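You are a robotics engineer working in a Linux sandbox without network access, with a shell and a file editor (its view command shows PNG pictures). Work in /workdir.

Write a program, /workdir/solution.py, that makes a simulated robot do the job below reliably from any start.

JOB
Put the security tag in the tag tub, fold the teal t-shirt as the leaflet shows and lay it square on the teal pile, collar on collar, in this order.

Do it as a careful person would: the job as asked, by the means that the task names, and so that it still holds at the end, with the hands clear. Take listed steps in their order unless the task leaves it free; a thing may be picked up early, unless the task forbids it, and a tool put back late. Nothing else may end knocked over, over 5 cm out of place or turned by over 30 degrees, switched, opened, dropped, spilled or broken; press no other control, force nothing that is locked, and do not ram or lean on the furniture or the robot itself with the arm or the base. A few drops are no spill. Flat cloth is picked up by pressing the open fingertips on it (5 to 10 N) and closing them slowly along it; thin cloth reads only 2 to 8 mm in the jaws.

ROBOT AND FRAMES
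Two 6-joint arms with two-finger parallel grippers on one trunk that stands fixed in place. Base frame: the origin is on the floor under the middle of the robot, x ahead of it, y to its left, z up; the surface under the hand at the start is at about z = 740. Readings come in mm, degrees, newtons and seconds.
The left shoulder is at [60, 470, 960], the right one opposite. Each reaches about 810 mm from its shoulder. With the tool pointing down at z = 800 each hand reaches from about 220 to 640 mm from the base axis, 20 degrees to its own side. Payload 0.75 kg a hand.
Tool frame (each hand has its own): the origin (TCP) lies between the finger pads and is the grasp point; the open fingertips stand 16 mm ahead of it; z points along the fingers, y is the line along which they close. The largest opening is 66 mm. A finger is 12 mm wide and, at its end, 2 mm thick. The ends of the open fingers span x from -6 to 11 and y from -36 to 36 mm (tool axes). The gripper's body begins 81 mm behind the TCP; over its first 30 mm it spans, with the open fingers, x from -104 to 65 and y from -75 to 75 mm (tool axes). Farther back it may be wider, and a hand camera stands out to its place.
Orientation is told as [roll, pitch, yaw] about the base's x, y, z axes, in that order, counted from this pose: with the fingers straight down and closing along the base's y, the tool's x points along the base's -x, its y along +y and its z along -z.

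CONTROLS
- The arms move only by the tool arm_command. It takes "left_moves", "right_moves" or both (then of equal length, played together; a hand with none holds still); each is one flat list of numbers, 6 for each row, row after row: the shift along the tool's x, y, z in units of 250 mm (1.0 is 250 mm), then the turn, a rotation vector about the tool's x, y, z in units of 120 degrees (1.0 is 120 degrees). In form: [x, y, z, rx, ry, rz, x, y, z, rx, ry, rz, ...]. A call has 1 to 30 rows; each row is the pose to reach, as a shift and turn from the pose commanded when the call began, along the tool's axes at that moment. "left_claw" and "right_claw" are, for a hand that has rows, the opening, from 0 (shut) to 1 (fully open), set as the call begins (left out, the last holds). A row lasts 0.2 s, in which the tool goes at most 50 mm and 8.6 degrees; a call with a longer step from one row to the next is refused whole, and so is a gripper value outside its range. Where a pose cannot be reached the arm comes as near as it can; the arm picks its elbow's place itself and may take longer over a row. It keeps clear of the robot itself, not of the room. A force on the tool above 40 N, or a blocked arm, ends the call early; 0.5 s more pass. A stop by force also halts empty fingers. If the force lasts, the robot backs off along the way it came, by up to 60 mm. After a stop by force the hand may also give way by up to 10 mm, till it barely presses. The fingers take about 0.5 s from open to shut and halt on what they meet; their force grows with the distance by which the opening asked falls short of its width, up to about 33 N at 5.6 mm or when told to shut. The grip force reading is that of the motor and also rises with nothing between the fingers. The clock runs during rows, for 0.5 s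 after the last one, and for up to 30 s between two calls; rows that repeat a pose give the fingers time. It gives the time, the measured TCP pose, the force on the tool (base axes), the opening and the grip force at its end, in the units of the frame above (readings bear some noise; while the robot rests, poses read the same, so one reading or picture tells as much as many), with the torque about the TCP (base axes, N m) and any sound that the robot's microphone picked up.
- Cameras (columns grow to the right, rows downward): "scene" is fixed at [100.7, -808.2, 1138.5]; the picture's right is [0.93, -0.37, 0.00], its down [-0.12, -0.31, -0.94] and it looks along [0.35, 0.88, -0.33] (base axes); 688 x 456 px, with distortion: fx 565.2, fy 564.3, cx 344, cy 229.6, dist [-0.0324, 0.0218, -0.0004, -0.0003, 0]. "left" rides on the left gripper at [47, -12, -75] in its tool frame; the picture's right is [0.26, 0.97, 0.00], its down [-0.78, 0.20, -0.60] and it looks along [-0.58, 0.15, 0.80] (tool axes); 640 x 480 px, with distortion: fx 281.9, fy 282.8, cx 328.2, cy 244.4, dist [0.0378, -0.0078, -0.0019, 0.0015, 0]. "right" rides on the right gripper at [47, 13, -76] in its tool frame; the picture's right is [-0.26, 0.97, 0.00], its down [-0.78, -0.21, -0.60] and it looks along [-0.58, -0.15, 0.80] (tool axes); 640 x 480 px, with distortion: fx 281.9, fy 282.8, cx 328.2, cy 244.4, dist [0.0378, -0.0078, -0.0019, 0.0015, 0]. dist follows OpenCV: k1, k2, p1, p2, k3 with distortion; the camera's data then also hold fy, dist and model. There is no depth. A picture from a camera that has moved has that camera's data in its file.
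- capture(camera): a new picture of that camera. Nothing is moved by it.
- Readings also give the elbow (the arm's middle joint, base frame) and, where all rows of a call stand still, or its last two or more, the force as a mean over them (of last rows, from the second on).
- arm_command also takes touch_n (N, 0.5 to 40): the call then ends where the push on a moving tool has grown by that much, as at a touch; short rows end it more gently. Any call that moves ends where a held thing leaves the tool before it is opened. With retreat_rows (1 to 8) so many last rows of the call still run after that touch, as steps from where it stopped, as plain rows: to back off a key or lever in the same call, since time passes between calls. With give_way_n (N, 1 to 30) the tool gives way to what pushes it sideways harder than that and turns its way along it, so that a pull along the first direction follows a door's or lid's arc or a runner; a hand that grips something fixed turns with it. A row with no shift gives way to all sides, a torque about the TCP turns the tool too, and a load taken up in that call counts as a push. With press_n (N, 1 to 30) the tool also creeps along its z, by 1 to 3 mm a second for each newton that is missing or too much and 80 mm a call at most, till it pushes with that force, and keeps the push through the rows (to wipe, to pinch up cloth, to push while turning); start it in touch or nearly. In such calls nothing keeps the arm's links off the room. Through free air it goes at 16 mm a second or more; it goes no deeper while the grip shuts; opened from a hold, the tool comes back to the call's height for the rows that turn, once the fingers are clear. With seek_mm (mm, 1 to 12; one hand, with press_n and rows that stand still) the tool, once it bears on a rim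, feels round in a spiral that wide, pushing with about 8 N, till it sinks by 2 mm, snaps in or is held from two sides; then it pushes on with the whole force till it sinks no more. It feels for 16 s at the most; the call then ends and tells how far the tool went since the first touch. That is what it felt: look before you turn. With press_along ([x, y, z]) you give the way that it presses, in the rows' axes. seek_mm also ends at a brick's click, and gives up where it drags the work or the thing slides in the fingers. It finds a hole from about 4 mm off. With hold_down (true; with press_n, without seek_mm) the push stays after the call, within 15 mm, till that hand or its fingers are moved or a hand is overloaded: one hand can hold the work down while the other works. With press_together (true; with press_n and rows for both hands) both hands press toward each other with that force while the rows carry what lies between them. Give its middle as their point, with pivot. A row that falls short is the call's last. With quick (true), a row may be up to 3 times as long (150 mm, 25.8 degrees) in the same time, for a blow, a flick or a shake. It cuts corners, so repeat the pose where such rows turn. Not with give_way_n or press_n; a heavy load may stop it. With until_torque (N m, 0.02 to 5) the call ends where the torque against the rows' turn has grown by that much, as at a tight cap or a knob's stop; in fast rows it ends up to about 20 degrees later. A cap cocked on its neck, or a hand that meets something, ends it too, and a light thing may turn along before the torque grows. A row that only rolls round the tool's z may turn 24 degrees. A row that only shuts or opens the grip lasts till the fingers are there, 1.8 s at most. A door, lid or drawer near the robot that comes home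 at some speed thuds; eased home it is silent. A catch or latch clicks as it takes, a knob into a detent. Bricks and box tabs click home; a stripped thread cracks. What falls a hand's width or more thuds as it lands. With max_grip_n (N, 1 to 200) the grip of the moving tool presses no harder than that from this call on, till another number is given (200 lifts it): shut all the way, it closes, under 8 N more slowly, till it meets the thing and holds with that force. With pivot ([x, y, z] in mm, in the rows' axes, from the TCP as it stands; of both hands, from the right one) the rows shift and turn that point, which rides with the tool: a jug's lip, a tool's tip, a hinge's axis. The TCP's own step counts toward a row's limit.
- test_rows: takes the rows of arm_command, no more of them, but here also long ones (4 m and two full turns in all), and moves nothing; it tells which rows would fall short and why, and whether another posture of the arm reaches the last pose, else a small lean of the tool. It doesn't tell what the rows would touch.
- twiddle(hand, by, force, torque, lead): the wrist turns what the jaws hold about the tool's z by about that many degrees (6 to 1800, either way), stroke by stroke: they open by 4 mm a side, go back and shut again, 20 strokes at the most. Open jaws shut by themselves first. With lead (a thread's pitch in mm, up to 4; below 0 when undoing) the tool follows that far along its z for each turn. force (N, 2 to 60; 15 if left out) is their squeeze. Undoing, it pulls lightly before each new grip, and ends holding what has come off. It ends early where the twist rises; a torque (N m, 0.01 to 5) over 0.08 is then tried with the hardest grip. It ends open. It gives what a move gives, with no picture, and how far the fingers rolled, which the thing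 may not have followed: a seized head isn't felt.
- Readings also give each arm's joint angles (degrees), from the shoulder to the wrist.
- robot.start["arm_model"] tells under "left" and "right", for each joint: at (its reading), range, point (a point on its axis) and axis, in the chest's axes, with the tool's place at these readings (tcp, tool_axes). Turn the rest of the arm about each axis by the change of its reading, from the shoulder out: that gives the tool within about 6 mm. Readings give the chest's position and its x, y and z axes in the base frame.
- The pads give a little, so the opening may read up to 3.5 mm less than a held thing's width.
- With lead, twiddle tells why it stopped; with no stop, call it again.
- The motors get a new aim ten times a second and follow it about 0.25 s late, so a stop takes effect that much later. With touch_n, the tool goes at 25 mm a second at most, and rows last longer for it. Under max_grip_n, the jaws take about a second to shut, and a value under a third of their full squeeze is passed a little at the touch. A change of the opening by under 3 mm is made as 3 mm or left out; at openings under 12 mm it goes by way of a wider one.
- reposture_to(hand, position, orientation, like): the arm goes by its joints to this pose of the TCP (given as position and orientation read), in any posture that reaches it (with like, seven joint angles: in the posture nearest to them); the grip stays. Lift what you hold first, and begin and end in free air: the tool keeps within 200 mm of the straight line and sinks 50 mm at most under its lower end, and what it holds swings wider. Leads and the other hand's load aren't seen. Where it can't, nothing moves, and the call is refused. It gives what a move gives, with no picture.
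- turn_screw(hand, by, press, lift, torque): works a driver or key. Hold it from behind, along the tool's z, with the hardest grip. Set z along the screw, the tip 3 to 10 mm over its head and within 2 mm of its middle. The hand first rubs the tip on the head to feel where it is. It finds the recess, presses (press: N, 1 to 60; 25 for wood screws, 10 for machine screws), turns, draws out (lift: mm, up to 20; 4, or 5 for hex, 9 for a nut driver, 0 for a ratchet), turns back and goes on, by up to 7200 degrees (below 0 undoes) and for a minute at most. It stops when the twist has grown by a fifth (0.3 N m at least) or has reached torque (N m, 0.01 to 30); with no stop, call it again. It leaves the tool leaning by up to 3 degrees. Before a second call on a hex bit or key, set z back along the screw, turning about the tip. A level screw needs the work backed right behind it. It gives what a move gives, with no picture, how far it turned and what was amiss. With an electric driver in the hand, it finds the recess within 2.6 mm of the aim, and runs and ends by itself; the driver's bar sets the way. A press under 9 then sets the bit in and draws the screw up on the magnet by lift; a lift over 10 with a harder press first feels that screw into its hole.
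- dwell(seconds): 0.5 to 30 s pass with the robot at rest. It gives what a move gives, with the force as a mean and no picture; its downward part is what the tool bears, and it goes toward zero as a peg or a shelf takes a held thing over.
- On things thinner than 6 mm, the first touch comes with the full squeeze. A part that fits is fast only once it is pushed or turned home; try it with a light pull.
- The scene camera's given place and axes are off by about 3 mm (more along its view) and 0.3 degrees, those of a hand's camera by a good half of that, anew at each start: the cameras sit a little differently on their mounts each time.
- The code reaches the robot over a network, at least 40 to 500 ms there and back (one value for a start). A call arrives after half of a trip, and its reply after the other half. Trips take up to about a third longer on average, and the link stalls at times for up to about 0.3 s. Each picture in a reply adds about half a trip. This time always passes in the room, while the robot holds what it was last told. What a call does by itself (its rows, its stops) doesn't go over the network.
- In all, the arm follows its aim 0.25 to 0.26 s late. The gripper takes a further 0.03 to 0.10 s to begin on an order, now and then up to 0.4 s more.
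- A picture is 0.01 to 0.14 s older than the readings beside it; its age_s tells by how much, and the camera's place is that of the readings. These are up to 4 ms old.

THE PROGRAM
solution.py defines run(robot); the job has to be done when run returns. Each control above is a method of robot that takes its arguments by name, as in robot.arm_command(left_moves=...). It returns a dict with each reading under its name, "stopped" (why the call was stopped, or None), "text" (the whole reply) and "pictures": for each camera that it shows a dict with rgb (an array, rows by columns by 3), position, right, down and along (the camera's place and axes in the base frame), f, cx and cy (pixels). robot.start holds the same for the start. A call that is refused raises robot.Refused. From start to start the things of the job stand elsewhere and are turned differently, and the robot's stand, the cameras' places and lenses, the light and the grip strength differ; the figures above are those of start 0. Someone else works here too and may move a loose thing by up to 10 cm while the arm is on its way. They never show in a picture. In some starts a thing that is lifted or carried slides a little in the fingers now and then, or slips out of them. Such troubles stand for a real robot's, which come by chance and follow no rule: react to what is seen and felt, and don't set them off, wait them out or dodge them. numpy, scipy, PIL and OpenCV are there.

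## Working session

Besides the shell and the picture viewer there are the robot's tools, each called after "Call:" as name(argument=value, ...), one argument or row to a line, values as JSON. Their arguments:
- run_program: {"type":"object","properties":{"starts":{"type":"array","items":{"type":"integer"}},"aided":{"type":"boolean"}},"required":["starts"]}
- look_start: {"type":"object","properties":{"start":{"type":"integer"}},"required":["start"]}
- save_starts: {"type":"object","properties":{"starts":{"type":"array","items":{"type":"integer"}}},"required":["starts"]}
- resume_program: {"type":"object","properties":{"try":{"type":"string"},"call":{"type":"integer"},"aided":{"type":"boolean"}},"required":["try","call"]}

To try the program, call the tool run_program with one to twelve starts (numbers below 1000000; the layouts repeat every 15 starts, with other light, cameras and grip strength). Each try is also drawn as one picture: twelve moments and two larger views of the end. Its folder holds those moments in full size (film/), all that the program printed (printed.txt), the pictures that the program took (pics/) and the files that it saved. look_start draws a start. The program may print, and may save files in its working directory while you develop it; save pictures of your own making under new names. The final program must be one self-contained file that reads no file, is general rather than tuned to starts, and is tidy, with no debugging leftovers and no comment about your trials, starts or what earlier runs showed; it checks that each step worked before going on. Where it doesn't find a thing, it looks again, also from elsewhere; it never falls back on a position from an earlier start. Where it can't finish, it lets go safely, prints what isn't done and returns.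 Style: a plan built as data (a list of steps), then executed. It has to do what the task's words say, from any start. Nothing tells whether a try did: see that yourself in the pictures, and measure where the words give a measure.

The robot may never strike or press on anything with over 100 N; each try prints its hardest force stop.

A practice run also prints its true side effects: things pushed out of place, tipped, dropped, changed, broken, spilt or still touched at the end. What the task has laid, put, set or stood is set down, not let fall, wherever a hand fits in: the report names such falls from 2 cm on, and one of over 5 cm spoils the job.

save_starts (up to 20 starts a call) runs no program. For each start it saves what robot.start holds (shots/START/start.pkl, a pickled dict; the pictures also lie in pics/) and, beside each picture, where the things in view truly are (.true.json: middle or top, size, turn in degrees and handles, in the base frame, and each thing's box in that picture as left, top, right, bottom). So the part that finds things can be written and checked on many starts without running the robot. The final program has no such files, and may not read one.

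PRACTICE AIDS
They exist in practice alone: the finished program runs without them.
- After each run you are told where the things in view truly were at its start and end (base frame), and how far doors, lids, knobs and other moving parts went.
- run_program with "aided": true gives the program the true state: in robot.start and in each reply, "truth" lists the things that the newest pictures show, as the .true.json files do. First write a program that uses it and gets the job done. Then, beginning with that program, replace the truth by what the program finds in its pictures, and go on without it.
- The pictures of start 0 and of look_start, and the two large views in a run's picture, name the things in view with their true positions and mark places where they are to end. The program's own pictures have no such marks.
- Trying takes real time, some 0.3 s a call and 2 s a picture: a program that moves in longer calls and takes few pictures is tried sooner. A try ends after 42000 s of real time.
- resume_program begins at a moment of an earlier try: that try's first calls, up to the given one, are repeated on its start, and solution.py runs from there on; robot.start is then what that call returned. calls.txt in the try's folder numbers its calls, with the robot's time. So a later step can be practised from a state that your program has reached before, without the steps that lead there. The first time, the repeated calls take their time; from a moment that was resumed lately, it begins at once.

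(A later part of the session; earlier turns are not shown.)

```bash
cd /workdir; sed -n 1,520p solution.py
```

```text
"""Puts the security tag in its tub, folds the teal t-shirt and lays it on the teal pile."""
from collections import namedtuple

import cv2
import numpy as np
from scipy.linalg import block_diag

SIDES = ("left", "right")
TABLE = 740.0


class Trouble(Exception):
    """A step did not work."""


def require(condition, complaint):
    if not condition:
        raise Trouble(complaint)


# ---------------------------------------------------------------- geometry

def rotation(vector):
    """Matrix of a rotation vector given in degrees."""
    return cv2.Rodrigues(np.radians(np.asarray(vector, float)))[0]


def rotation_vector(matrix):
    return np.degrees(cv2.Rodrigues(matrix)[0].ravel())


def about_y(angle):
    return rotation([0, angle, 0])


def about_z(angle):
    return rotation([0, 0, angle])


def heading(angle):
    return np.array([np.cos(np.radians(angle)), np.sin(np.radians(angle))])


def bearing(vector):
    return np.degrees(np.arctan2(vector[1], vector[0]))


def wrap(angle, middle=0.0, period=360.0):
    """The equivalent of an angle that is nearest to middle."""
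    return (angle - middle + period / 2) % period - period / 2 + middle


def placed(points, pose):
    """Points of a thing's own frame, with the thing at pose (x, y, turn)."""
    points = np.array(points, float)
    points[..., :2] = points[..., :2] @ about_z(pose[2])[:2, :2].T + pose[:2]
    return points


def within(points, pose):
    """Points of the table, in the frame of a thing at pose."""
    return (np.asarray(points)[..., :2] - pose[:2]) @ about_z(pose[2])[:2, :2]


def distance(a, b):
    return np.linalg.norm(np.asarray(a)[..., :2] - np.asarray(b)[:2], axis=-1)


# ---------------------------------------------------------------- arms

DOWN = np.diag([-1.0, 1.0, -1.0])
UPPER_ARM, FOREARM, HAND, FINGERTIP, OPENING = 305.9, 300.0, 200.0, 16.0, 66.0
JOINT_FRICTION = np.array([0.2, 0.5, 0.5, 0.1, 0.15, 0.27])  # degrees that each joint trails by


def way(xy, z, yaw, lean=(0.0, 0.0)):
    """A waypoint: fingertips, yaw, and the degrees that the fingers lean toward x and y."""
    return np.array([xy[0], xy[1], z, yaw, lean[0], lean[1]], float)


def raised(point, by):
    return point + [0, 0, by, 0, 0, 0]


def above(stop, by):
    return {side: raised(point, by) for side, point in stop.items()}


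class Arm:
    """Kinematics of one arm, and what has been learnt about its errors."""

    def __init__(self, side, reading):
        self.side = side
        self.shoulder = np.array([60.0, 470.0 if side == "left" else -470.0, 960.0])
        self.offsets = np.zeros(6)  # true joint angles less those read
        self.play = np.zeros(6)  # from -1 to 1: the way that each joint last moved
        self.trim = np.zeros(6)  # shift and turn added to every command
        self.command = self.read(reading)
        self.aim = self.waypoint(reading)
        self.angles = self.joints(*self.command)

    def read(self, reading):
        roll, pitch, yaw = reading[self.side + "_orientation"]
        axes = about_z(yaw) @ about_y(pitch) @ rotation([roll, 0, 0]) @ DOWN
        return np.array(reading[self.side + "_position"], float), axes

    def joints(self, position, axes):
        wrist = position - HAND * axes[:, 2] - self.shoulder
        span = np.linalg.norm(wrist)
        slope = np.arctan2(np.hypot(*wrist[:2]), wrist[2])
        corner = [np.arccos(min(1.0, (a * a + span * span - b * b) / (2 * a * span)))
                  for a, b in ((UPPER_ARM, FOREARM), (FOREARM, UPPER_ARM))]
        upper, fore = np.degrees([slope - corner[0], slope + corner[1]])
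        m = (about_z(bearing(wrist)) @ about_y(fore)).T @ axes
        return np.array([bearing(wrist), upper, fore - upper, bearing(m[:2, 2]),
                         np.degrees(np.arccos(np.clip(m[2, 2], -1, 1))), bearing([-m[2, 0], m[2, 1]])])

    def pose(self, q):
        upper = about_z(q[0]) @ about_y(q[1])
        fore = upper @ about_y(q[2])
        axes = fore @ about_z(q[3]) @ about_y(q[4]) @ about_z(q[5])
        return self.shoulder + UPPER_ARM * upper[:, 2] + FOREARM * fore[:, 2] + HAND * axes[:, 2], axes

    def waypoint(self, reading):
        """Where the fingertips truly are."""
        position, axes = self.pose(self.joints(*self.read(reading)) + self.offsets)
        fingers = axes[:, 2]
        lean = heading(bearing(fingers)) * np.degrees(np.arccos(np.clip(-fingers[2], -1, 1)))
        upright = rotation([-lean[1], lean[0], 0]) @ axes
        tip = position + FINGERTIP * fingers
        yaw = wrap(bearing(-upright[:2, 0]), bearing(tip - self.shoulder))
        return way(tip, tip[2], yaw, lean)

    def angles_at(self, point):
        """Joint readings that put the fingertips at a waypoint."""
        axes = rotation([point[5], -point[4], 0]) @ about_z(point[3]) @ DOWN
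        return self.joints(point[:3] - FINGERTIP * axes[:, 2], axes) - self.offsets

    def offsets_prior(self):
        """Inverse covariance of the offsets: they turn the hand by degrees, yet shift it by little."""
        q = self.angles_at(way((400, self.shoulder[1] / 2), TABLE + 40, 0))
        shifts = np.array([self.pose(q + change)[0] - self.pose(q)[0] for change in np.eye(6)])
        return np.diag(np.array([1.0, 0.7, 0.7, 2.5, 2.0, 2.5]) ** -2) + shifts @ shifts.T / 2.5 ** 2

    def reaches(self, point):
        q = self.angles_at(point)
        return q[1] < 78 and q[2] > 24 and q[4] < 122

    def within_reach(self, point, direction=None):
        """The waypoint with the least lean added, outward if not told, that the arm needs."""
        if self.reaches(point):
            return point
        if direction is None:
            direction = bearing(point[:3] - self.shoulder)
        lean = np.r_[0, 0, 0, 0, heading(direction)]
        enough = next((t for t in range(6, 61, 6) if self.reaches(point + t * lean)), None)
        if enough is None:
            raise Trouble(f"the {self.side} hand cannot reach {point[:3].round()}")
        for step in (3.0, 1.5, 0.75, 0.4):
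            if self.reaches(point + (enough - step) * lean):
                enough -= step
        return point + enough * lean

    def leaning(self, point, direction, wanted):
        """The waypoint leaning toward a bearing by as much of wanted as keeps the wrist from straightening."""
        step = np.r_[0, 0, 0, 0, heading(direction)]
        for _ in range(int(wanted)):
            q = self.angles_at(point + step)
            if q[4] < 22 or abs(q[3]) > 80 or abs(q[5]) > 165:
                break
            point = point + step
        return point

    def lead(self, point):
        """The pose to command next so that the arm, for all its friction, gets to a waypoint."""
        q = self.angles_at(self.within_reach(point))
        self.play = np.clip(self.play + (q - self.angles) / 0.15, -1, 1)
        self.angles, self.aim = q, point
        position, axes = self.pose(q + JOINT_FRICTION * self.play)
        return position + self.trim[:3], rotation(self.trim[3:]) @ axes

    def rows(self, poses):
        """The poses as rows of one call."""
        position, axes = self.command
        return [float(value) for p, a in poses
                for value in np.r_[axes.T @ (p - position) / 250, rotation_vector(axes.T @ a) / 120]]

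    def miss(self, reading):
        """Shift and turn from where the hand rests to where it should."""
        (position, axes), (wanted, wanted_axes) = self.read(reading), self.pose(self.angles)
        return np.r_[wanted - position, rotation_vector(wanted_axes @ axes.T)]

    def resume(self, reading):
        """Takes the place where a call left the hand as the one that was commanded."""
        self.angles = self.joints(*self.read(reading))
        self.command = self.lead(self.waypoint(reading))


class Hands:
    """Moves both arms through waypoints."""

    def __init__(self, robot):
        self.robot = robot
        self.reading = dict(robot.start)
        self.arms = {side: Arm(side, robot.start) for side in SIDES}

    def aim(self, side):
        return self.arms[side].aim.copy()

    def width(self, side):
        return self.reading[side + "_grip_width"]

    def holds(self, side):
        return self.width(side) > 0.8 and self.reading[side + "_finger_force"] > 8

    def upward_force(self, side):
        return self.reading[side + "_ft_force"][2]

    def send(self, paths, opening=None, **options):
        for side, poses in paths.items():
            options[side + "_moves"] = self.arms[side].rows(poses)
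            if opening is not None:
                options[side + "_claw"] = (opening[side] if isinstance(opening, dict) else opening) / OPENING
        reply = self.robot.arm_command(**options)
        self.reading.update(reply)
        for side, poses in paths.items():
            self.arms[side].command = poses[-1]
        cut_short = reply["stopped"] or ("out of reach" in reply["text"] and "a pose is out of reach")
        if cut_short:
            for side in paths:
                self.arms[side].resume(reply)
            raise Trouble(f"a move ended early: {cut_short}")

    def follow(self, routes, step=42.0, eased=False, **options):
        """Plays routes of equally many waypoints together, in rows of at most step mm.

        Eased, the hands take a second to start and to stop, so that hanging cloth does not swing.
        """
        legs = np.array([[self.arms[side].aim, *points] for side, points in routes.items()])
        change = np.diff(legs, axis=1)
        cuts = np.maximum(np.linalg.norm(change[..., :3], axis=2) / (2 if eased else 5),
                          np.linalg.norm(change[..., 3:], axis=2)).max(axis=0)
        fine = [legs[:, leg] + share * change[:, leg]
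                for leg, count in enumerate(cuts) for share in np.linspace(0, 1, int(count) + 2)[1:]]
        poses = [[self.arms[side].lead(point) for side, point in zip(routes, points)] for points in fine]
        rows = [[self.arms[side].command for side in routes]]
        for done, (now, after) in enumerate(zip(poses, poses[1:])):
            limit = min(step, np.sqrt(0.8 * step * min(done, len(poses) - done))) if eased else step
            if any(np.linalg.norm(p - q) > limit or np.linalg.norm(rotation_vector(a.T @ b)) > 8
                   for (p, a), (q, b) in zip(rows[-1], after)):
                rows.append(now)
        rows.append(poses[-1])
        for first in range(1, len(rows), 30):
            self.send(dict(zip(routes, zip(*rows[first:first + 30]))), **options)

    def go(self, *stops, **options):
        """Moves through stops, each of which gives a waypoint for the same hands."""
        self.follow({side: [stop[side] for stop in stops] for side in stops[0]}, **options)

    def stay(self, sides, rows=1, **options):
        self.send({side: [self.arms[side].command] * rows for side in sides}, **options)

    def settle(self, sides):
        """In free air: adds what the hands miss their aims by to the commands that follow."""
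        for side in sides:
            self.arms[side].trim += self.arms[side].miss(self.reading)


# ---------------------------------------------------------------- seeing

class View:
    """One picture, sorted into the colours of the table and of the things on it."""

    def __init__(self, picture, mount, arm=None, reading=None):
        self.mount, self.arm = mount, arm
        self.position = np.array(picture["position"], float)
        self.axes = np.array([picture["right"], picture["down"], picture["along"]], float).T
        self.matrix = np.array([[picture["f"], 0, picture["cx"]], [0, picture["fy"], picture["cy"]], [0, 0, 1]])
        self.distortion = np.array(picture["dist"], float)
        self.angles = arm.joints(*arm.read(reading)) if arm else None
        self.found = {}
        image = np.log(cv2.GaussianBlur(picture["rgb"].astype(np.float32), (0, 0), 0.8) + 6)
        red, green, blue = np.moveaxis(image, 2, 0)
        brown = (red - green > 0.08) & (red - green < 0.45) & (green - blue > 0) & (green - blue < 0.45) & (red > 4.5)
        brown &= np.abs(red - 2 * green + blue) < 0.2
        red, green, blue = np.moveaxis(image - (np.median(image[brown], axis=0) if brown.any() else 0), 2, 0)
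        cool, yellow = (green + blue) / 2 - red, green - blue
        self.levels = {"teal": cool, "yellow": yellow, "white": cool}
        masks = {"table": (np.abs(cool) < 0.16) & (np.abs(yellow) < 0.17) & (green > -0.75),
                 "teal": (cool > 0.6) & (yellow < 0) & (yellow > -0.5) & (green > -0.8),
                 "yellow": (yellow > 0.35) & (green - red > -0.15) & (green - red < 0.25) & (green > -0.6),
                 "white": (cool > 0.19) & (cool < 0.6) & (yellow < -0.08) & (green > -0.5),
                 "pale": (cool > 0.1) & (cool < 0.6) & (yellow < 0.2) & (green > -0.4),
                 "warm": cool < 0.35}
        masks["white"] &= cv2.dilate(masks["teal"].astype(np.uint8), np.ones((5, 5))) == 0  # blurred edges of cloth
        self.masks = {name: cv2.morphologyEx(mask.astype(np.uint8), cv2.MORPH_OPEN, np.ones((3, 3)))
                      for name, mask in masks.items()}

    def frame(self):
        """The camera's place and axes, corrected by the calibration."""
        position, axes = self.position + self.axes @ self.mount[:3], self.axes @ rotation(self.mount[3:])
        if self.arm is None:
            return position, axes
        (read, read_axes), (true, true_axes) = self.arm.pose(self.angles), self.arm.pose(self.angles + self.arm.offsets)
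        turn = true_axes @ read_axes.T
        return true + turn @ (position - read), turn @ axes

    def sample(self, name, points):
        """A colour's mask at points of the room; 0 outside the picture."""
        position, axes = self.frame()
        x, y, z = np.moveaxis((points - position) @ axes, -1, 0)
        x, y = x / np.maximum(z, 1), y / np.maximum(z, 1)
        square = np.minimum(x * x + y * y, 3)
        k1, k2, p1, p2, _ = self.distortion
        scale = 1 + k1 * square + k2 * square ** 2
        column = self.matrix[0, 0] * (x * scale + 2 * p1 * x * y + p2 * (square + 2 * x * x)) + self.matrix[0, 2]
        row = self.matrix[1, 1] * (y * scale + 2 * p2 * x * y + p1 * (square + 2 * y * y)) + self.matrix[1, 2]
        return pick(self.masks[name], np.stack([column, row], -1)).astype(np.float32)

    def edges(self, colour):
        """Where a colour borders on what it lies on: rays (x/z, y/z) and outward directions."""
        if colour not in self.found:
            mask, level = self.masks[colour], self.levels[colour]
            contours = cv2.findContours(mask, cv2.RETR_LIST, cv2.CHAIN_APPROX_NONE)[0]
            spots = np.vstack([c[::4, 0] for c in contours if len(c) > 16] + [[[0, 0]]])
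            soft = cv2.GaussianBlur(mask.astype(np.float32), (0, 0), 2.0)
            slope = np.dstack([cv2.Sobel(soft, cv2.CV_32F, 1, 0), cv2.Sobel(soft, cv2.CV_32F, 0, 1)])
            outward = -slope[spots[:, 1], spots[:, 0]]
            outward /= np.linalg.norm(outward, axis=1, keepdims=True) + 1e-9
            across = spots[:, None] + outward[:, None] * np.arange(-2.5, 6.6, 0.5)[:, None]
            ground = self.masks["table"] | self.masks["teal"] & ~mask
            clean = (pick(mask, across[:, :1]) * pick(ground, across[:, -3:])).all(axis=1)
            profile = pick(np.exp(-level), across, cv2.INTER_LINEAR)
            inside = np.clip((profile - profile[:, -1:]) / (profile[:, :1] - profile[:, -1:] + 1e-6), 0, 1)
            pixels = spots + outward * (inside.sum(axis=1, keepdims=True) / 2 - 2.75)
            rays = cv2.undistortPoints(pixels[:, None], self.matrix, self.distortion)[:, 0]
            self.found[colour] = rays[clean], outward[clean]
        return self.found[colour]


def pick(image, pixels, mode=cv2.INTER_NEAREST):
    pixels = np.clip(pixels, -9, 9999).astype(np.float32)
    return cv2.remap(image, pixels[..., 0], pixels[..., 1], mode)


class Shape:
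    """A thing's model: flat outline or convex solid, at a pose that the pictures refine."""

    def __init__(self, colour, points, pose, solid=True, play=()):
        """play: (shifts of the points for one unit, likely units) for each way the shape may vary."""
        self.colour, self.base, self.solid = colour, np.array(points, float), solid
        self.modes = np.array([mode for mode, _ in play]).reshape(len(play), *self.base.shape)
        self.values = np.r_[pose, np.zeros(len(play))]
        self.spread = np.r_[60.0, 60.0, 25.0, [spread for _, spread in play]]
        self.support = 0.0

    @property
    def pose(self):
        return self.values[:3]

    def own_points(self):
        return self.base + np.tensordot(self.values[3:], self.modes, 1)

    def points(self):
        return placed(self.own_points(), self.pose)

    def match(self, view, limit):
        """Pairs a view's edges with sides of the silhouette: rays, ends of the sides, and noise."""
        position, axes = view.frame()
        seen = (self.points() - position) @ axes
        ahead = np.flatnonzero(seen[:, 2] > 15)
        flat = seen[:, :2] / np.maximum(seen[:, 2:], 15)
        if self.solid and len(ahead) > 2:
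            first = ahead[cv2.convexHull(flat[ahead].astype(np.float32), clockwise=True, returnPoints=False).ravel()]
            second = np.roll(first, -1)
        else:
            first = ahead[np.isin((ahead + 1) % len(seen), ahead)]
            second = (first + 1) % len(seen)
        rays, outward = view.edges(self.colour)
        if not len(first) or not len(rays):
            return rays[:0], first[:0], second[:0], np.zeros(0)
        side = flat[second] - flat[first]
        length = np.linalg.norm(side, axis=1) + 1e-9
        to = rays[:, None] - flat[first]
        share = np.clip((to * side).sum(axis=2) / length ** 2, 0, 1)
        depth = 1 / ((1 - share) / seen[first, 2] + share / seen[second, 2])
        gap = np.linalg.norm(to - share[..., None] * side, axis=2) * depth
        gap[outward @ (side[:, ::-1] * [-1, 1]).T < 0.7 * length] = np.inf
        index, nearest = np.arange(len(rays)), gap.argmin(axis=1)
        keep = gap[index, nearest] < limit
        noise = np.hypot(0.7 / view.matrix[0, 0], 1.5 / depth[index, nearest])
        return rays[keep], first[nearest][keep], second[nearest][keep], noise[keep]


def fit(shapes, views, calibration=(), limits=(45, 30, 20, 12, 8, 6, 5)):
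    """Fits shapes, and the given calibration values, to the edges in the views.

    calibration lists (array, inverse covariance about zero); the arrays are changed in place.
    """
    blocks = [(shape.values, np.diag(shape.spread ** -2)) for shape in shapes] + list(calibration)
    prior = block_diag(*[matrix for _, matrix in blocks])
    expected = np.concatenate([np.r_[shape.pose, np.zeros(len(shape.modes))] for shape in shapes]
                              + [np.zeros(len(array)) for array, _ in calibration])

    def errors(pairs):
        frames = {view: view.frame() for view in views}
        points = {shape: shape.points() for shape in shapes}
        found = []
        for (shape, view), (rays, first, second, noise) in pairs.items():
            seen = (points[shape] - frames[view][0]) @ frames[view][1]
            plane = np.cross(seen[first], seen[second])
            found.append(((plane[:, :2] * rays).sum(axis=1) + plane[:, 2]) / np.hypot(*plane[:, :2].T) / noise)
        return np.concatenate(found)

    for limit in limits:
        pairs = {(shape, view): shape.match(view, limit) for shape in shapes for view in views}
        error, slopes = errors(pairs), []
        for array, _ in blocks:
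            for k in range(len(array)):
                array[k] += 0.01
                slopes.append((errors(pairs) - error) / 0.01)
                array[k] -= 0.01
        slopes, now, change = np.array(slopes).T, np.concatenate([a for a, _ in blocks]), np.zeros(len(prior))
        for _ in range(4):
            weighted = slopes.T * 0.15 / ((limit / 5) ** 2 + (error + slopes @ change) ** 2)
            change = np.linalg.solve(weighted @ slopes + prior, prior @ (expected - now) - weighted @ error)
        for array, _ in blocks:
            array += change[:len(array)]
            change = change[len(array):]
    for shape in shapes:
        shape.support = sum(len(shape.match(view, limits[-1])[0]) for view in views)


CELL = 4.0
MAP_CORNER = np.array([120.0, -760.0])
MAP = np.stack(np.meshgrid(np.arange(120, 860, CELL), np.arange(-760, 760, CELL)), -1)


def sightings(views, colours, z, cells=MAP):
    """A map of the table at height z: how many of the views show one of the colours."""
    points = np.dstack([cells, np.full(cells.shape[:2], z)])
    return sum((view.sample(colour, points) for view in views for colour in colours), np.zeros(cells.shape[:2]))


def evidence(views, colour, z):
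    """A map that is near 1 where the views show a colour, and near -1 where they show something else."""
    present, absent = sightings(views, [colour], z), sightings(views, {"table", "teal", "yellow"} - {colour}, z)
    return (present - absent) / (present + absent + 0.5)


def closed(chart, gap):
    """The cells of a map that are set, with gaps narrower than so many cells filled in."""
    return cv2.morphologyEx((chart > 0).astype(np.uint8), cv2.MORPH_CLOSE, np.ones((gap, gap)))


def clearance(chart):
    """How far each cell of a map is from the nearest one that is not set, in mm."""
    return cv2.distanceTransform(chart.astype(np.uint8), cv2.DIST_L2, 5) * CELL


def footprint(points, margin=0.0, corner=MAP_CORNER, size=MAP.shape[:2], solid=False):
    """The cells of a map that an outline covers."""
    cells = np.zeros(size, np.uint8)
    outline = np.round((np.asarray(points)[:, :2] - corner) / CELL * 16).astype(np.int32)
    outline = cv2.convexHull(outline) if solid else outline
    cv2.fillPoly(cells, [outline], 1, shift=4)
    if margin:
        cv2.polylines(cells, [outline], True, 1, int(2 * margin / CELL), shift=4)
    return cells.astype(np.float32)


def search(chart, points, turns, solid, where):
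    """The pose at which an outline best fits a map, and how well the part in view fits: 1 at best."""
    half = int(distance(points, (0, 0)).max() / CELL) + 9

    def mean(image, cells):
        return cv2.filter2D(image, -1, cells / cells.sum(), borderType=cv2.BORDER_CONSTANT)

    best = -np.inf, None, None, None
    for turn in turns:
        inner, near, outer = (footprint(placed(points, [0, 0, turn]), margin, -half * CELL, (2 * half + 1,) * 2, solid)
                              for margin in (0, 10, 26))
        inside, around = mean(chart, inner), -mean(chart, outer - near)
        _, score, _, (column, row) = cv2.minMaxLoc(where * (inside + around + np.minimum(inside, around)))
        if score > best[0]:
            best = score, (row, column), turn, (inner, outer - near)
    _, spot, turn, parts = best
    quality = [sign * mean(chart, part)[spot] / (mean(np.abs(chart), part)[spot] + 0.03)
               for sign, part in zip((1, -1), parts)]
    return np.r_[MAP[spot], turn], min(quality)


def rounded_box(length, width, radius, levels):
    """Points on a box with round corners; levels lists (z, inset)."""
    return np.array([[*(np.sign(heading(corner + 45)) * (np.array([length, width]) / 2 - radius - inset)
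                        + radius * heading(corner + turn)), z]
                     for z, inset in levels for corner in (0, 90, 180, 270) for turn in (0, 45, 90)])


def find(views, colour, points, z, turns, mask=1.0, where=1.0, solid=True, least=0.5):
    """The shape of a thing that the views show, or None. Maps tell what counts (mask) and where its middle may be."""
    pose, quality = search(evidence(views, colour, z) * mask, points, turns, solid, where)
    return Shape(colour, points, pose, solid) if quality > least else None


def area(views, colour, points):
    """How much of a colour the best of the views shows inside a flat outline, in square mm."""
    return max((sightings([view], [colour], points[0, 2]) * footprint(points)).sum() for view in views) * CELL ** 2


FINE_MAP = np.stack(np.meshgrid(np.arange(140, 780, CELL / 2), np.arange(-640, 700, CELL / 2)), -1)


def silhouette(views, z, other=None):
    """The outline of the largest teal patch at height z, leaving out what another shape covers."""
    votes = -sightings(views, ["table"], z, FINE_MAP)
    for view in views:
        teal = sightings([view], ["teal"], z, FINE_MAP)
        if other is not None:
            eye, corners = view.frame()[0], other.points()
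```

```bash
cd /workdir; sed -n 520,930p solution.py
```

```text
            eye, corners = view.frame()[0], other.points()
            shadow = eye[:2] + (corners[:, :2] - eye[:2]) * (eye[2] - z) / (eye[2] - corners[:, 2:])
            teal *= 1 - footprint((shadow - FINE_MAP[0, 0]) * 2, 24, 0, FINE_MAP.shape[:2], True)
        votes += teal
    cells = closed(cv2.GaussianBlur(votes, (0, 0), 1.0) - 0.3, 5)
    contours = cv2.findContours(cells, cv2.RETR_EXTERNAL, cv2.CHAIN_APPROX_NONE)[0]
    require(contours, "the shirt is not in view")
    return FINE_MAP[0, 0] + CELL / 2 * max(contours, key=cv2.contourArea)[:, 0]


def farthest(points, direction):
    reach = points @ heading(direction)
    return points[reach > reach.max() - 2].mean(axis=0)


def extent(points, axis, sign, low, high):
    """How far an outline reaches one way along an axis, between two values of the other axis."""
    lanes = [sign * points[np.abs(points[:, 1 - axis] - lane) <= 2, axis] for lane in np.arange(low, high, 4.0)]
    ends = [lane.max() for lane in lanes if len(lane)]
    require(ends, "a part of the shirt is not where it should be")
    return np.median(ends)


def oblong(outline, turn):
    """Pose, length, and widths at the back and the front of a roughly oblong outline."""
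    for _ in range(3):
        points = within(outline, [0, 0, turn])
        low, high = np.percentile(points, [3, 97], axis=0)
        middle, half = (low + high) / 2, (high - low) / 2
        front, back = (extent(points - middle, 0, sign, -0.7 * half[1], 0.7 * half[1]) for sign in (1, -1))
        left, right = np.array([[extent(points - middle, 1, sign, start, start + half[0] / 2)
                                 for start in (-0.8 * half[0], 0.2 * half[0])] for sign in (1, -1)])
        centre = (left - right) / 2
        place = placed(middle + [(front - back) / 2, centre.mean()], [0, 0, turn])
        turn += bearing([half[0], centre[1] - centre[0]])
    return np.r_[place, turn], front + back, left + right


# ---------------------------------------------------------------- the things

# The shirt's own frame: x toward the collar, the origin midway between the tips of the sleeves.
# It comes face up, with the hem thrown slantwise over the chest.
RUMPLED = [(-87, 204, 742), (-73, 167, 742), (-125, 168, 743), (-180, 169, 744), (-248, 213, 746), (-276, 171, 750),
           (-232, 88, 750), (-190, 6, 750), (-146, -80, 750), (-101, -163, 749), (-76, -167, 742), (-87, -204, 742),
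           (1, -262, 742), (37, -207, 742), (68, -151, 742), (109, -52, 742), (100, -35, 742), (95, 0, 742),
           (100, 35, 742), (109, 52, 742), (68, 151, 742), (37, 207, 742), (1, 262, 742)]
RUMPLED_HEM, RUMPLED_TOP = RUMPLED[1:8], RUMPLED[14:]
HEM_CORNER, SHOULDER = (-248, 213), (83, 115)  # where it is first picked up
# Face down: the side that lies open, and the whole outline with the other side folded in.
OPEN_SIDE = [(100, -35, 742), (95, 0, 742), (100, 35, 742), (109, 52, 742), (68, 151, 742), (37, 207, 742),
             (1, 262, 742), (-87, 204, 742), (-74, 167, 742), (-200, 168, 742), (-335, 168, 742), (-335, 40, 742)]
HALF_FOLDED = OPEN_SIDE + [(-335, -92, 746), (100, -70, 746), (109, -52, 742)]
PILE = np.array([(x, side * y, z) for side in (1, -1) for x, y, z in [
    (-117, 0, 746), (-114, 62, 746), (-106, 83, 746), (20, 91, 746), (90, 93, 746), (112, 53, 746),
    (-111, 0, 795), (-108, 60, 795), (-102, 84, 795), (20, 92, 795), (87, 90, 795), (98, 53, 795)]], float)
PILE_WITH_SHIRT = np.vstack([PILE, rounded_box(220, 186, 12, [(818, 0)])])
PILE_TOP, PILE_LENGTH, PILE_WIDTH = 802.0, 229.0, 189.0
CHEST_PRINT = (-42, 3)  # where the shirts of the pile have it
TUB = rounded_box(131, 81, 8, [(741, 3), (780, 0)])
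TAG = np.vstack([rounded_box(60, 22, 6, [(741, 0), (750, 0)]),
                 rounded_box(24, 24, 11, [(752, 0), (763, 4)]) + [18, 0, 0]])

Folded = namedtuple("Folded", "pose length widths outline")


class Cell:
    """The robot, and what it knows of the table."""

    def __init__(self, robot):
        self.robot = robot
        self.hands = Hands(robot)
        self.arms = self.hands.arms
        self.mounts = {camera: np.zeros(6) for camera in (*SIDES, "scene")}
        self.overview = self.take_in(robot.start)  # the views of the whole table
        self.views = []  # the views that the next step goes by
        self.shirt = self.folded = self.pile = self.tub = None
        self.bare_spots = []  # where the tag was sought in vain
        self.home = None  # where the pile belongs, once it has been moved
        self.laid = False  # whether the shirt has been put on the pile
        self.retries = 0  # of the step in hand

    def take_in(self, reply):
        return [View(picture, self.mounts[camera], self.arms.get(camera), self.hands.reading)
                for camera, picture in reply["pictures"].items()]

    def look(self, *cameras):
        return [view for camera in cameras for view in self.take_in(self.robot.capture(camera=camera))]

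    def look_from(self, posts):
        """Pictures from the hands at posts, which are shifted a little when a step is tried again."""
        shift = np.array([25, 25 * (-1) ** self.retries, 0, 0, 0, 0]) * bool(self.retries)
        self.hands.go({side: post + shift for side, post in posts.items()}, opening=OPENING)
        return self.look(*posts)

    def calibration(self):
        mount = np.diag(np.array([1.5, 1.5, 1.5, 0.15, 0.15, 0.15]) ** -2)
        return ([(arm.offsets, arm.offsets_prior()) for arm in self.arms.values()]
                + [(values, mount if camera in SIDES else mount / 3) for camera, values in self.mounts.items()])

    def tabletop(self):
        return closed(sightings(self.overview, ["table", "teal"], TABLE), 19)

    def off_pile(self):
        return 1 - footprint(self.pile.points(), 40, solid=True)


LOOKOUTS = [{"left": way((260, 200), 1115, 0), "right": way((260, -260), 1115, 0)},
            {"left": way((400, 330), 1100, -80), "right": way((400, -330), 1100, 80)},
            {"left": way((400, 200), 1080, 40), "right": way((400, -200), 1080, -40)},
            {"left": way((280, 430), 1080, 0, (-12, 0)), "right": way((280, -60), 1080, 0, (-12, 0))}]


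def survey(cell):
    for posts in LOOKOUTS[2:] if cell.retries else LOOKOUTS[:2]:
        cell.overview += cell.look_from(posts)


def see_things(cell):
    """Finds shirt, pile and tub, and with them the errors of the arms and cameras."""
    views = cell.overview
    cell.shirt = find(views, "teal", RUMPLED, 744, range(-180, 180, 5), solid=False)
    require(cell.shirt, "the shirt is not to be seen")
    fit([cell.shirt], views, cell.calibration(), (70, 50, 35, 25, 15, 10))
    cell.pile = find(views, "teal", PILE, 780, range(-45, 46, 6), 1 - footprint(cell.shirt.points(), 20))
    require(cell.pile, "the pile is not to be seen")
    cell.tub = find(views, "yellow", TUB, 760, range(-90, 90, 10))
    require(cell.tub, "the tub is not to be seen")
    fit([cell.shirt, cell.pile, cell.tub], views, cell.calibration(), (25, 15, 10, 7, 5))


# ---------------------------------------------------------------- the tag

def find_tag(cell, views, where=1.0):
    where = where * cell.tabletop() * (1 - footprint(cell.pile.points(), solid=True))  # the floor is as pale as the tag
    for spot in cell.bare_spots:
        where = where * (distance(MAP, spot) > 30)
    found = find(views, "white", TAG * [0.8, 0.6, 1], 750, range(-90, 90, 15), where=where, least=0.62)
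    if found is None:
        return None
    both_ways = [Shape("white", TAG, found.pose + [0, 0, turn]) for turn in (0, 180)]
    for shape in both_ways:
        fit([shape], views, limits=(12, 8, 5, 4, 1.5))
    return max(both_ways, key=lambda shape: shape.support)


def locate_tag(cell):
    """The tag's pose; looks from one place after another till it shows."""
    tag = None if cell.retries else find_tag(cell, cell.overview)
    views = []
    for first, second in (LOOKOUTS[:2], LOOKOUTS[2:]):
        if tag is None:
            views += cell.look_from(first) + cell.look_from(second)
            tag = find_tag(cell, views)
    require(tag, "the tag is not to be seen")
    return tag.pose


def free_spot(cell):
    """A bare place on the table that both hands reach."""
    room = clearance(evidence(cell.overview, "teal", TABLE + 2) < -0.5)
    for arm in cell.arms.values():
        room[distance(MAP, arm.shoulder) > 580] = 0
    room[MAP[..., 0] < 280] = 0
    return MAP.reshape(-1, 2)[room.argmax()]


def off_trunk(xy, z, yaw):
    """A waypoint that leans enough to keep the gripper's body off the robot's trunk."""
    return way(xy, z, yaw, (-max(0, 280 - xy[0]) / 3, 0))


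def take_tag(cell, side, pose):
    """Looks closely at the tag and grips it across; gives the waypoint of the grip."""
    hands = cell.hands
    yaw = wrap(pose[2], -30 if side == "left" else 20, 180)
    hands.go({side: off_trunk(pose, TABLE + 170, yaw)}, {side: off_trunk(pose, TABLE + 90, yaw)}, opening=OPENING)
    views = cell.look(side)
    tag = find_tag(cell, views, footprint([pose, pose], 150))
    if tag is None:
        cell.bare_spots.append(pose)
        raise Trouble("the tag is no longer where it was")
    on_cloth = area(views, "teal", placed(rounded_box(70, 50, 8, [(745, 0)]), tag.pose)) > 700
    grip = off_trunk(placed([12 if on_cloth else 3, 0], tag.pose), TABLE + (12 if on_cloth else 4),
                     wrap(tag.pose[2], yaw, 180))
    grip[2] += 16 * abs(np.sin(np.radians(grip[4:] @ heading(grip[3] + 90))))
    hands.go({side: raised(grip, 70)}, {side: raised(grip, 35)}, opening=46)
    hands.settle([side])
    hands.go({side: grip}, step=20)
    hands.stay([side], opening=0)
    require(8 < hands.width(side) < 34, "the fingers missed the tag")
    return grip


def set_tag_down(cell, side, goal):
    hands = cell.hands
    hands.settle([side])
    hands.go({side: goal}, step=20)
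    hands.stay([side], opening=hands.width(side) + 9)
    hands.go({side: raised(goal, 90)})


def look_at_tub(cell):
    views = cell.look_from({"right": way((max(cell.tub.pose[0] - 30, 250), cell.tub.pose[1]), 960, 0, (-15, 0))})
    tub = find(views, "yellow", TUB, 760, range(-90, 90, 10))
    if tub is None:
        tub = find(cell.look_from(LOOKOUTS[0]) + cell.look("scene"), "yellow", TUB, 760, range(-90, 90, 10))
    require(tub, "the tub is not to be seen")
    fit([tub], views, limits=(15, 10, 7, 5))
    cell.tub = tub
    return views


def move_tag(cell):
    """Carries the tag low to the tub, by way of a spot on the table if only the left hand reaches it."""
    hands = cell.hands
    pose = locate_tag(cell)
    if distance(pose, cell.arms["right"].shoulder) > 590:
        hands.go({"right": LOOKOUTS[1]["right"]})
        grip = take_tag(cell, "left", pose)
        goal = way(free_spot(cell), grip[2] + 1, 0)
        hands.go({"left": raised(grip, 32)}, {"left": raised(goal, 32)})
        set_tag_down(cell, "left", goal)
        pose = goal[[0, 1, 3]]
    hands.go({"left": LOOKOUTS[1]["left"]})
    look_at_tub(cell)
    grip = take_tag(cell, "right", pose)
    across = wrap(cell.tub.pose[2] + 90, 0, 180)
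    goal = off_trunk(cell.tub.pose, grip[2] + 7, across - np.copysign(45, across))
    goal[:3] += goal[4] * np.array([0.25, 0, -0.4])  # leaning fingers need more room at the far rim
    hands.go({"right": raised(grip, 50)}, {"right": raised(goal, 45)})
    set_tag_down(cell, "right", goal)


def see_tag_in_tub(cell):
    views = look_at_tub(cell)
    floor = placed(rounded_box(112, 62, 8, [(754, 0)]), cell.tub.pose)
    require(area(views, "pale", floor) > 300, "the tag is not in the tub")


# ---------------------------------------------------------------- handling cloth

def level_grip(arm, xy, z, axis, near_yaw=None):
    """A waypoint at which the fingers close along a bearing, with both tips at one height."""
    outward = bearing(xy[:2] - arm.shoulder[:2])
    yaw = wrap(axis - 90, outward if near_yaw is None else near_yaw, 180)
    try:
        point = arm.within_reach(way(xy, z - 14, yaw), wrap(yaw, outward, 180))
    except Trouble:
        point = arm.within_reach(way(xy, z - 14, yaw))
    return raised(point, 14 + 6 * np.sin(np.radians(np.linalg.norm(point[4:]))))


def straddle(arm, edge, inward, opening, near_yaw, outside=7):
    """A grip with one finger on the cloth and the other just outside its edge."""
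    return level_grip(arm, edge[:2] + (opening / 2 - outside) * heading(inward), TABLE + 2, inward, near_yaw)


def firm(cell, spots):
    """The aims that press the fingertips on spots with about 10 N; an arm is softer the farther it reaches."""
    return {side: raised(point, -np.clip(2 + (distance(point, cell.arms[side].shoulder) - 300) / 35, 3, 12))
            for side, point in spots.items()}


def press_on(cell, spots, opening):
    """Sets the open fingers on cloth, and goes deeper with a hand that is not felt to bear on it."""
    hands = cell.hands
    hands.go(above(spots, 65), above(spots, 20), opening=opening)
    hands.settle(spots)
    friction = {side: hands.upward_force(side) for side in spots}
    hands.go(firm(cell, spots), step=12)
    light = {side: point for side, point in spots.items() if hands.upward_force(side) < friction[side] + 3.5}
    for side in light:
        cell.arms[side].trim[2] -= 3.5
    if light:
        hands.go(firm(cell, light), step=12)


def pinch(cell, grips, opening, lift):
    """Pinches cloth up; gives the waypoints at which the fingers began to close."""
    hands = cell.hands
    press_on(cell, grips, opening)
    pressed = {side: cell.arms[side].waypoint(hands.reading) for side in grips}
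    hands.stay(grips, opening=0)
    hands.go(above(grips, lift), step=20)
    require(min(map(hands.width, grips)) > 0.8, "the fingers missed the cloth")
    return pressed


def drag(cell, spots, start, goal, z, axis, opening, near_yaws):
    """Slides the shirt from one pose to another under open fingers, set on spots of its own frame."""
    def stop(share, yaws):
        pose = start + share * (goal - start)
        return {side: level_grip(cell.arms[side], placed(spot, pose), z, pose[2] + axis, yaws.get(side))
                for side, spot in spots.items()}

    yaws = {side: point[3] for side, point in stop(0.5, near_yaws).items()}
    first, *path = [stop(share, yaws) for share in np.linspace(0, 1, 7)]
    cell.hands.go(above(first, 150))
    press_on(cell, first, opening)
    cell.hands.go(*[firm(cell, spots) for spots in path], step=16)
    cell.hands.go(above(path[-1], 80), step=25)


def stroke_out(cell, strokes, length, opening=20):
    """Lets go of cloth and strokes the pinched part flat; strokes gives each hand's bearing and height."""
    hands = cell.hands
    hands.stay(strokes, opening=opening)
    hands.go(*[{side: np.r_[hands.aim(side)[:2] + far * heading(toward), z + up, hands.aim(side)[3:]]
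                for side, (toward, z) in strokes.items()}
               for far, up in ((14, 0), (length, 0), (length + 5, 70))], step=15)


def gable(start, end):
    """Waypoints that fold cloth over while it hangs straight down from the fingers."""
    points = []
    for share, height in ((0.12, 0.3), (0.44, 0.95), (0.56, 1), (0.9, 0.28)):
        points.append(start + share * (end - start))
        points[-1][2] = max(TABLE + 4 + 0.46 * height * distance(start, end), end[2] + 3 if share > 0.5 else 0)
    return points + [end]


# ---------------------------------------------------------------- folding

IN_FRONT = np.array([385.0, -45.0, -47.0])  # where both hands reach a shoulder and a corner of the hem
SPREAD = np.array([342.0, -10.0, -91.5])  # where the shirt comes to lie face down
COLLAR_X = 328.0  # where its collar then lies best for folding


def find_rumpled(cell, views, turns):
    cell.shirt = find(views, "teal", RUMPLED, 744, turns, cell.off_pile(), solid=False)
    require(cell.shirt, "the shirt is not to be seen")
    fit([cell.shirt], views, limits=(30, 20, 12, 8, 5))


def draw_in(cell):
    views = cell.look_from(LOOKOUTS[0])
    if cell.retries:
        views += cell.look_from(LOOKOUTS[1])
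    find_rumpled(cell, views, range(-180, 180, 5))
    drag(cell, {"right": (-50, -100), "left": (-10, 125)}, cell.shirt.pose, IN_FRONT, TABLE + 5, 0, OPENING, {})


def see_shirt_in_front(cell):
    cell.views = cell.look_from({"left": way((290, 300), 1000, 0), "right": way((440, -70), 1000, 45)})
    find_rumpled(cell, cell.views, range(-90, 0, 5))
    pose = cell.shirt.pose
    require(distance(pose, IN_FRONT) < 45 and abs(pose[2] - IN_FRONT[2]) < 20, "the shirt has not come along")


def spread(cell):
    """Hangs the shirt from one side, lays it out face down toward the robot and folds the held side in."""
    hands, opening = cell.hands, 36 + 4 * cell.retries
    top, hem = (Shape("teal", part, cell.shirt.pose, False) for part in (RUMPLED_TOP, RUMPLED_HEM))
    fit([top], cell.views, limits=(12, 8, 5))
    fit([hem], cell.views, limits=(15, 12, 8, 5))
    corner = placed(HEM_CORNER + 4 * heading(-34), hem.pose)
    grips = {"right": straddle(cell.arms["right"], placed(SHOULDER, top.pose), top.pose[2] + 195, opening, 60),
             "left": straddle(cell.arms["left"], corner, min(hem.pose[2] - 100, -140), opening, 125, 5)}
    pinch(cell, grips, opening, 22)
    shoulder, corner = SHOULDER + (opening - 7) * heading(195), np.array([opening - 343.0, 150.0])
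    y, (apart, lower) = -14 - shoulder[0], shoulder - corner
    hang, turn = TABLE + 248 + shoulder[1], grips["left"][3] + 88

    def stop(x, z, skew=0):
        return {"right": way((x + skew, y), z, 20), "left": way((x, y + apart), z - lower, -88)}

    hands.go({"right": way((480, -40), 870, 45), "left": way((390, 270), 890, 0.6 * turn - 88)},
             {"right": way((480, -55), 1000, 25), "left": way((460, 285), 1040, 0.2 * turn - 88)},
             stop(500, hang + 25), step=35)
    hands.go(stop(626, hang + 18), step=14, eased=True)
    hands.settle(SIDES)
    hands.stay(SIDES, 5)
    hands.go(stop(622, hang + 8), stop(594, hang - 15), stop(550, hang - 86), stop(485, hang - 116),
             stop(392, 890, 36), stop(358, 880, 37), step=25, eased=True)
    middle = pull_straight(cell)
    hands.go(*[{"right": way((middle["right"] + right, y), z, 20),
                "left": way((middle["left"] + left, y + apart - 1), z - share * lower, -88)}
               for right, left, z, share in ((-62, -72, 800, 1), (-70, -74, 774, 0.5), (-61, -60, 760, 0))],
             step=15)
    stroke_out(cell, {"left": (10, TABLE + 14), "right": (-70, TABLE + 19)}, 44)


def pull_straight(cell):
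    """Draws the half laid shirt to its place; gives the x of its middle line abreast of each hand."""
    hands, lying = cell.hands, Shape("teal", OPEN_SIDE[2:], SPREAD, False)
    abreast = {"left": (-290, 0), "right": (45, 0)}
    for pulls_left in (3, 2, 1, 0):
        fit([lying], cell.look("left", "right", "scene"), limits=(45, 30, 20, 12, 8, 5))
        pose = lying.pose if lying.support > 30 else SPREAD
        excess = {side: placed(spot, pose)[0] - placed(spot, SPREAD)[0] for side, spot in abreast.items()}
        if max(excess.values()) < 6 or not pulls_left:
            return {side: placed(spot, pose)[0] for side, spot in abreast.items()}
        hands.go({side: hands.aim(side) - [np.clip(excess[side], 0, 30), 0, 0, 0, 0, 0] for side in SIDES}, step=12)


def see_half_folded(cell):
    cell.views = cell.look_from({"left": way((270, 270), 1090, 0), "right": way((270, -55), 1090, 0)})
    found = find(cell.views, "teal", HALF_FOLDED, 744, range(-115, -65, 4), cell.off_pile(), solid=False, least=0.74)
    require(found, "the shirt does not lie spread out")
    cell.shirt = Shape("teal", OPEN_SIDE, found.pose, False)
    fit([cell.shirt], cell.views, limits=(30, 20, 12, 8, 5))


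def straighten(cell):
    """Brings the collar to its place, and the hem so far onto the table that it cannot slide off."""
    pose = cell.shirt.pose
    edge = MAP_CORNER[0] + CELL * np.median(cell.tabletop()[np.abs(MAP[:, 0, 1]) < 250].argmax(axis=1))
    collar, hem = [COLLAR_X, edge + 109] - placed([(100, 0), (-335, 0)], pose)[:, 0]
    spots, goal = {"right": (0, 110)}, pose + collar * np.array([0.75, 0, 0.14])
    if hem > 15:
        spots["left"] = (-275, 110)
```

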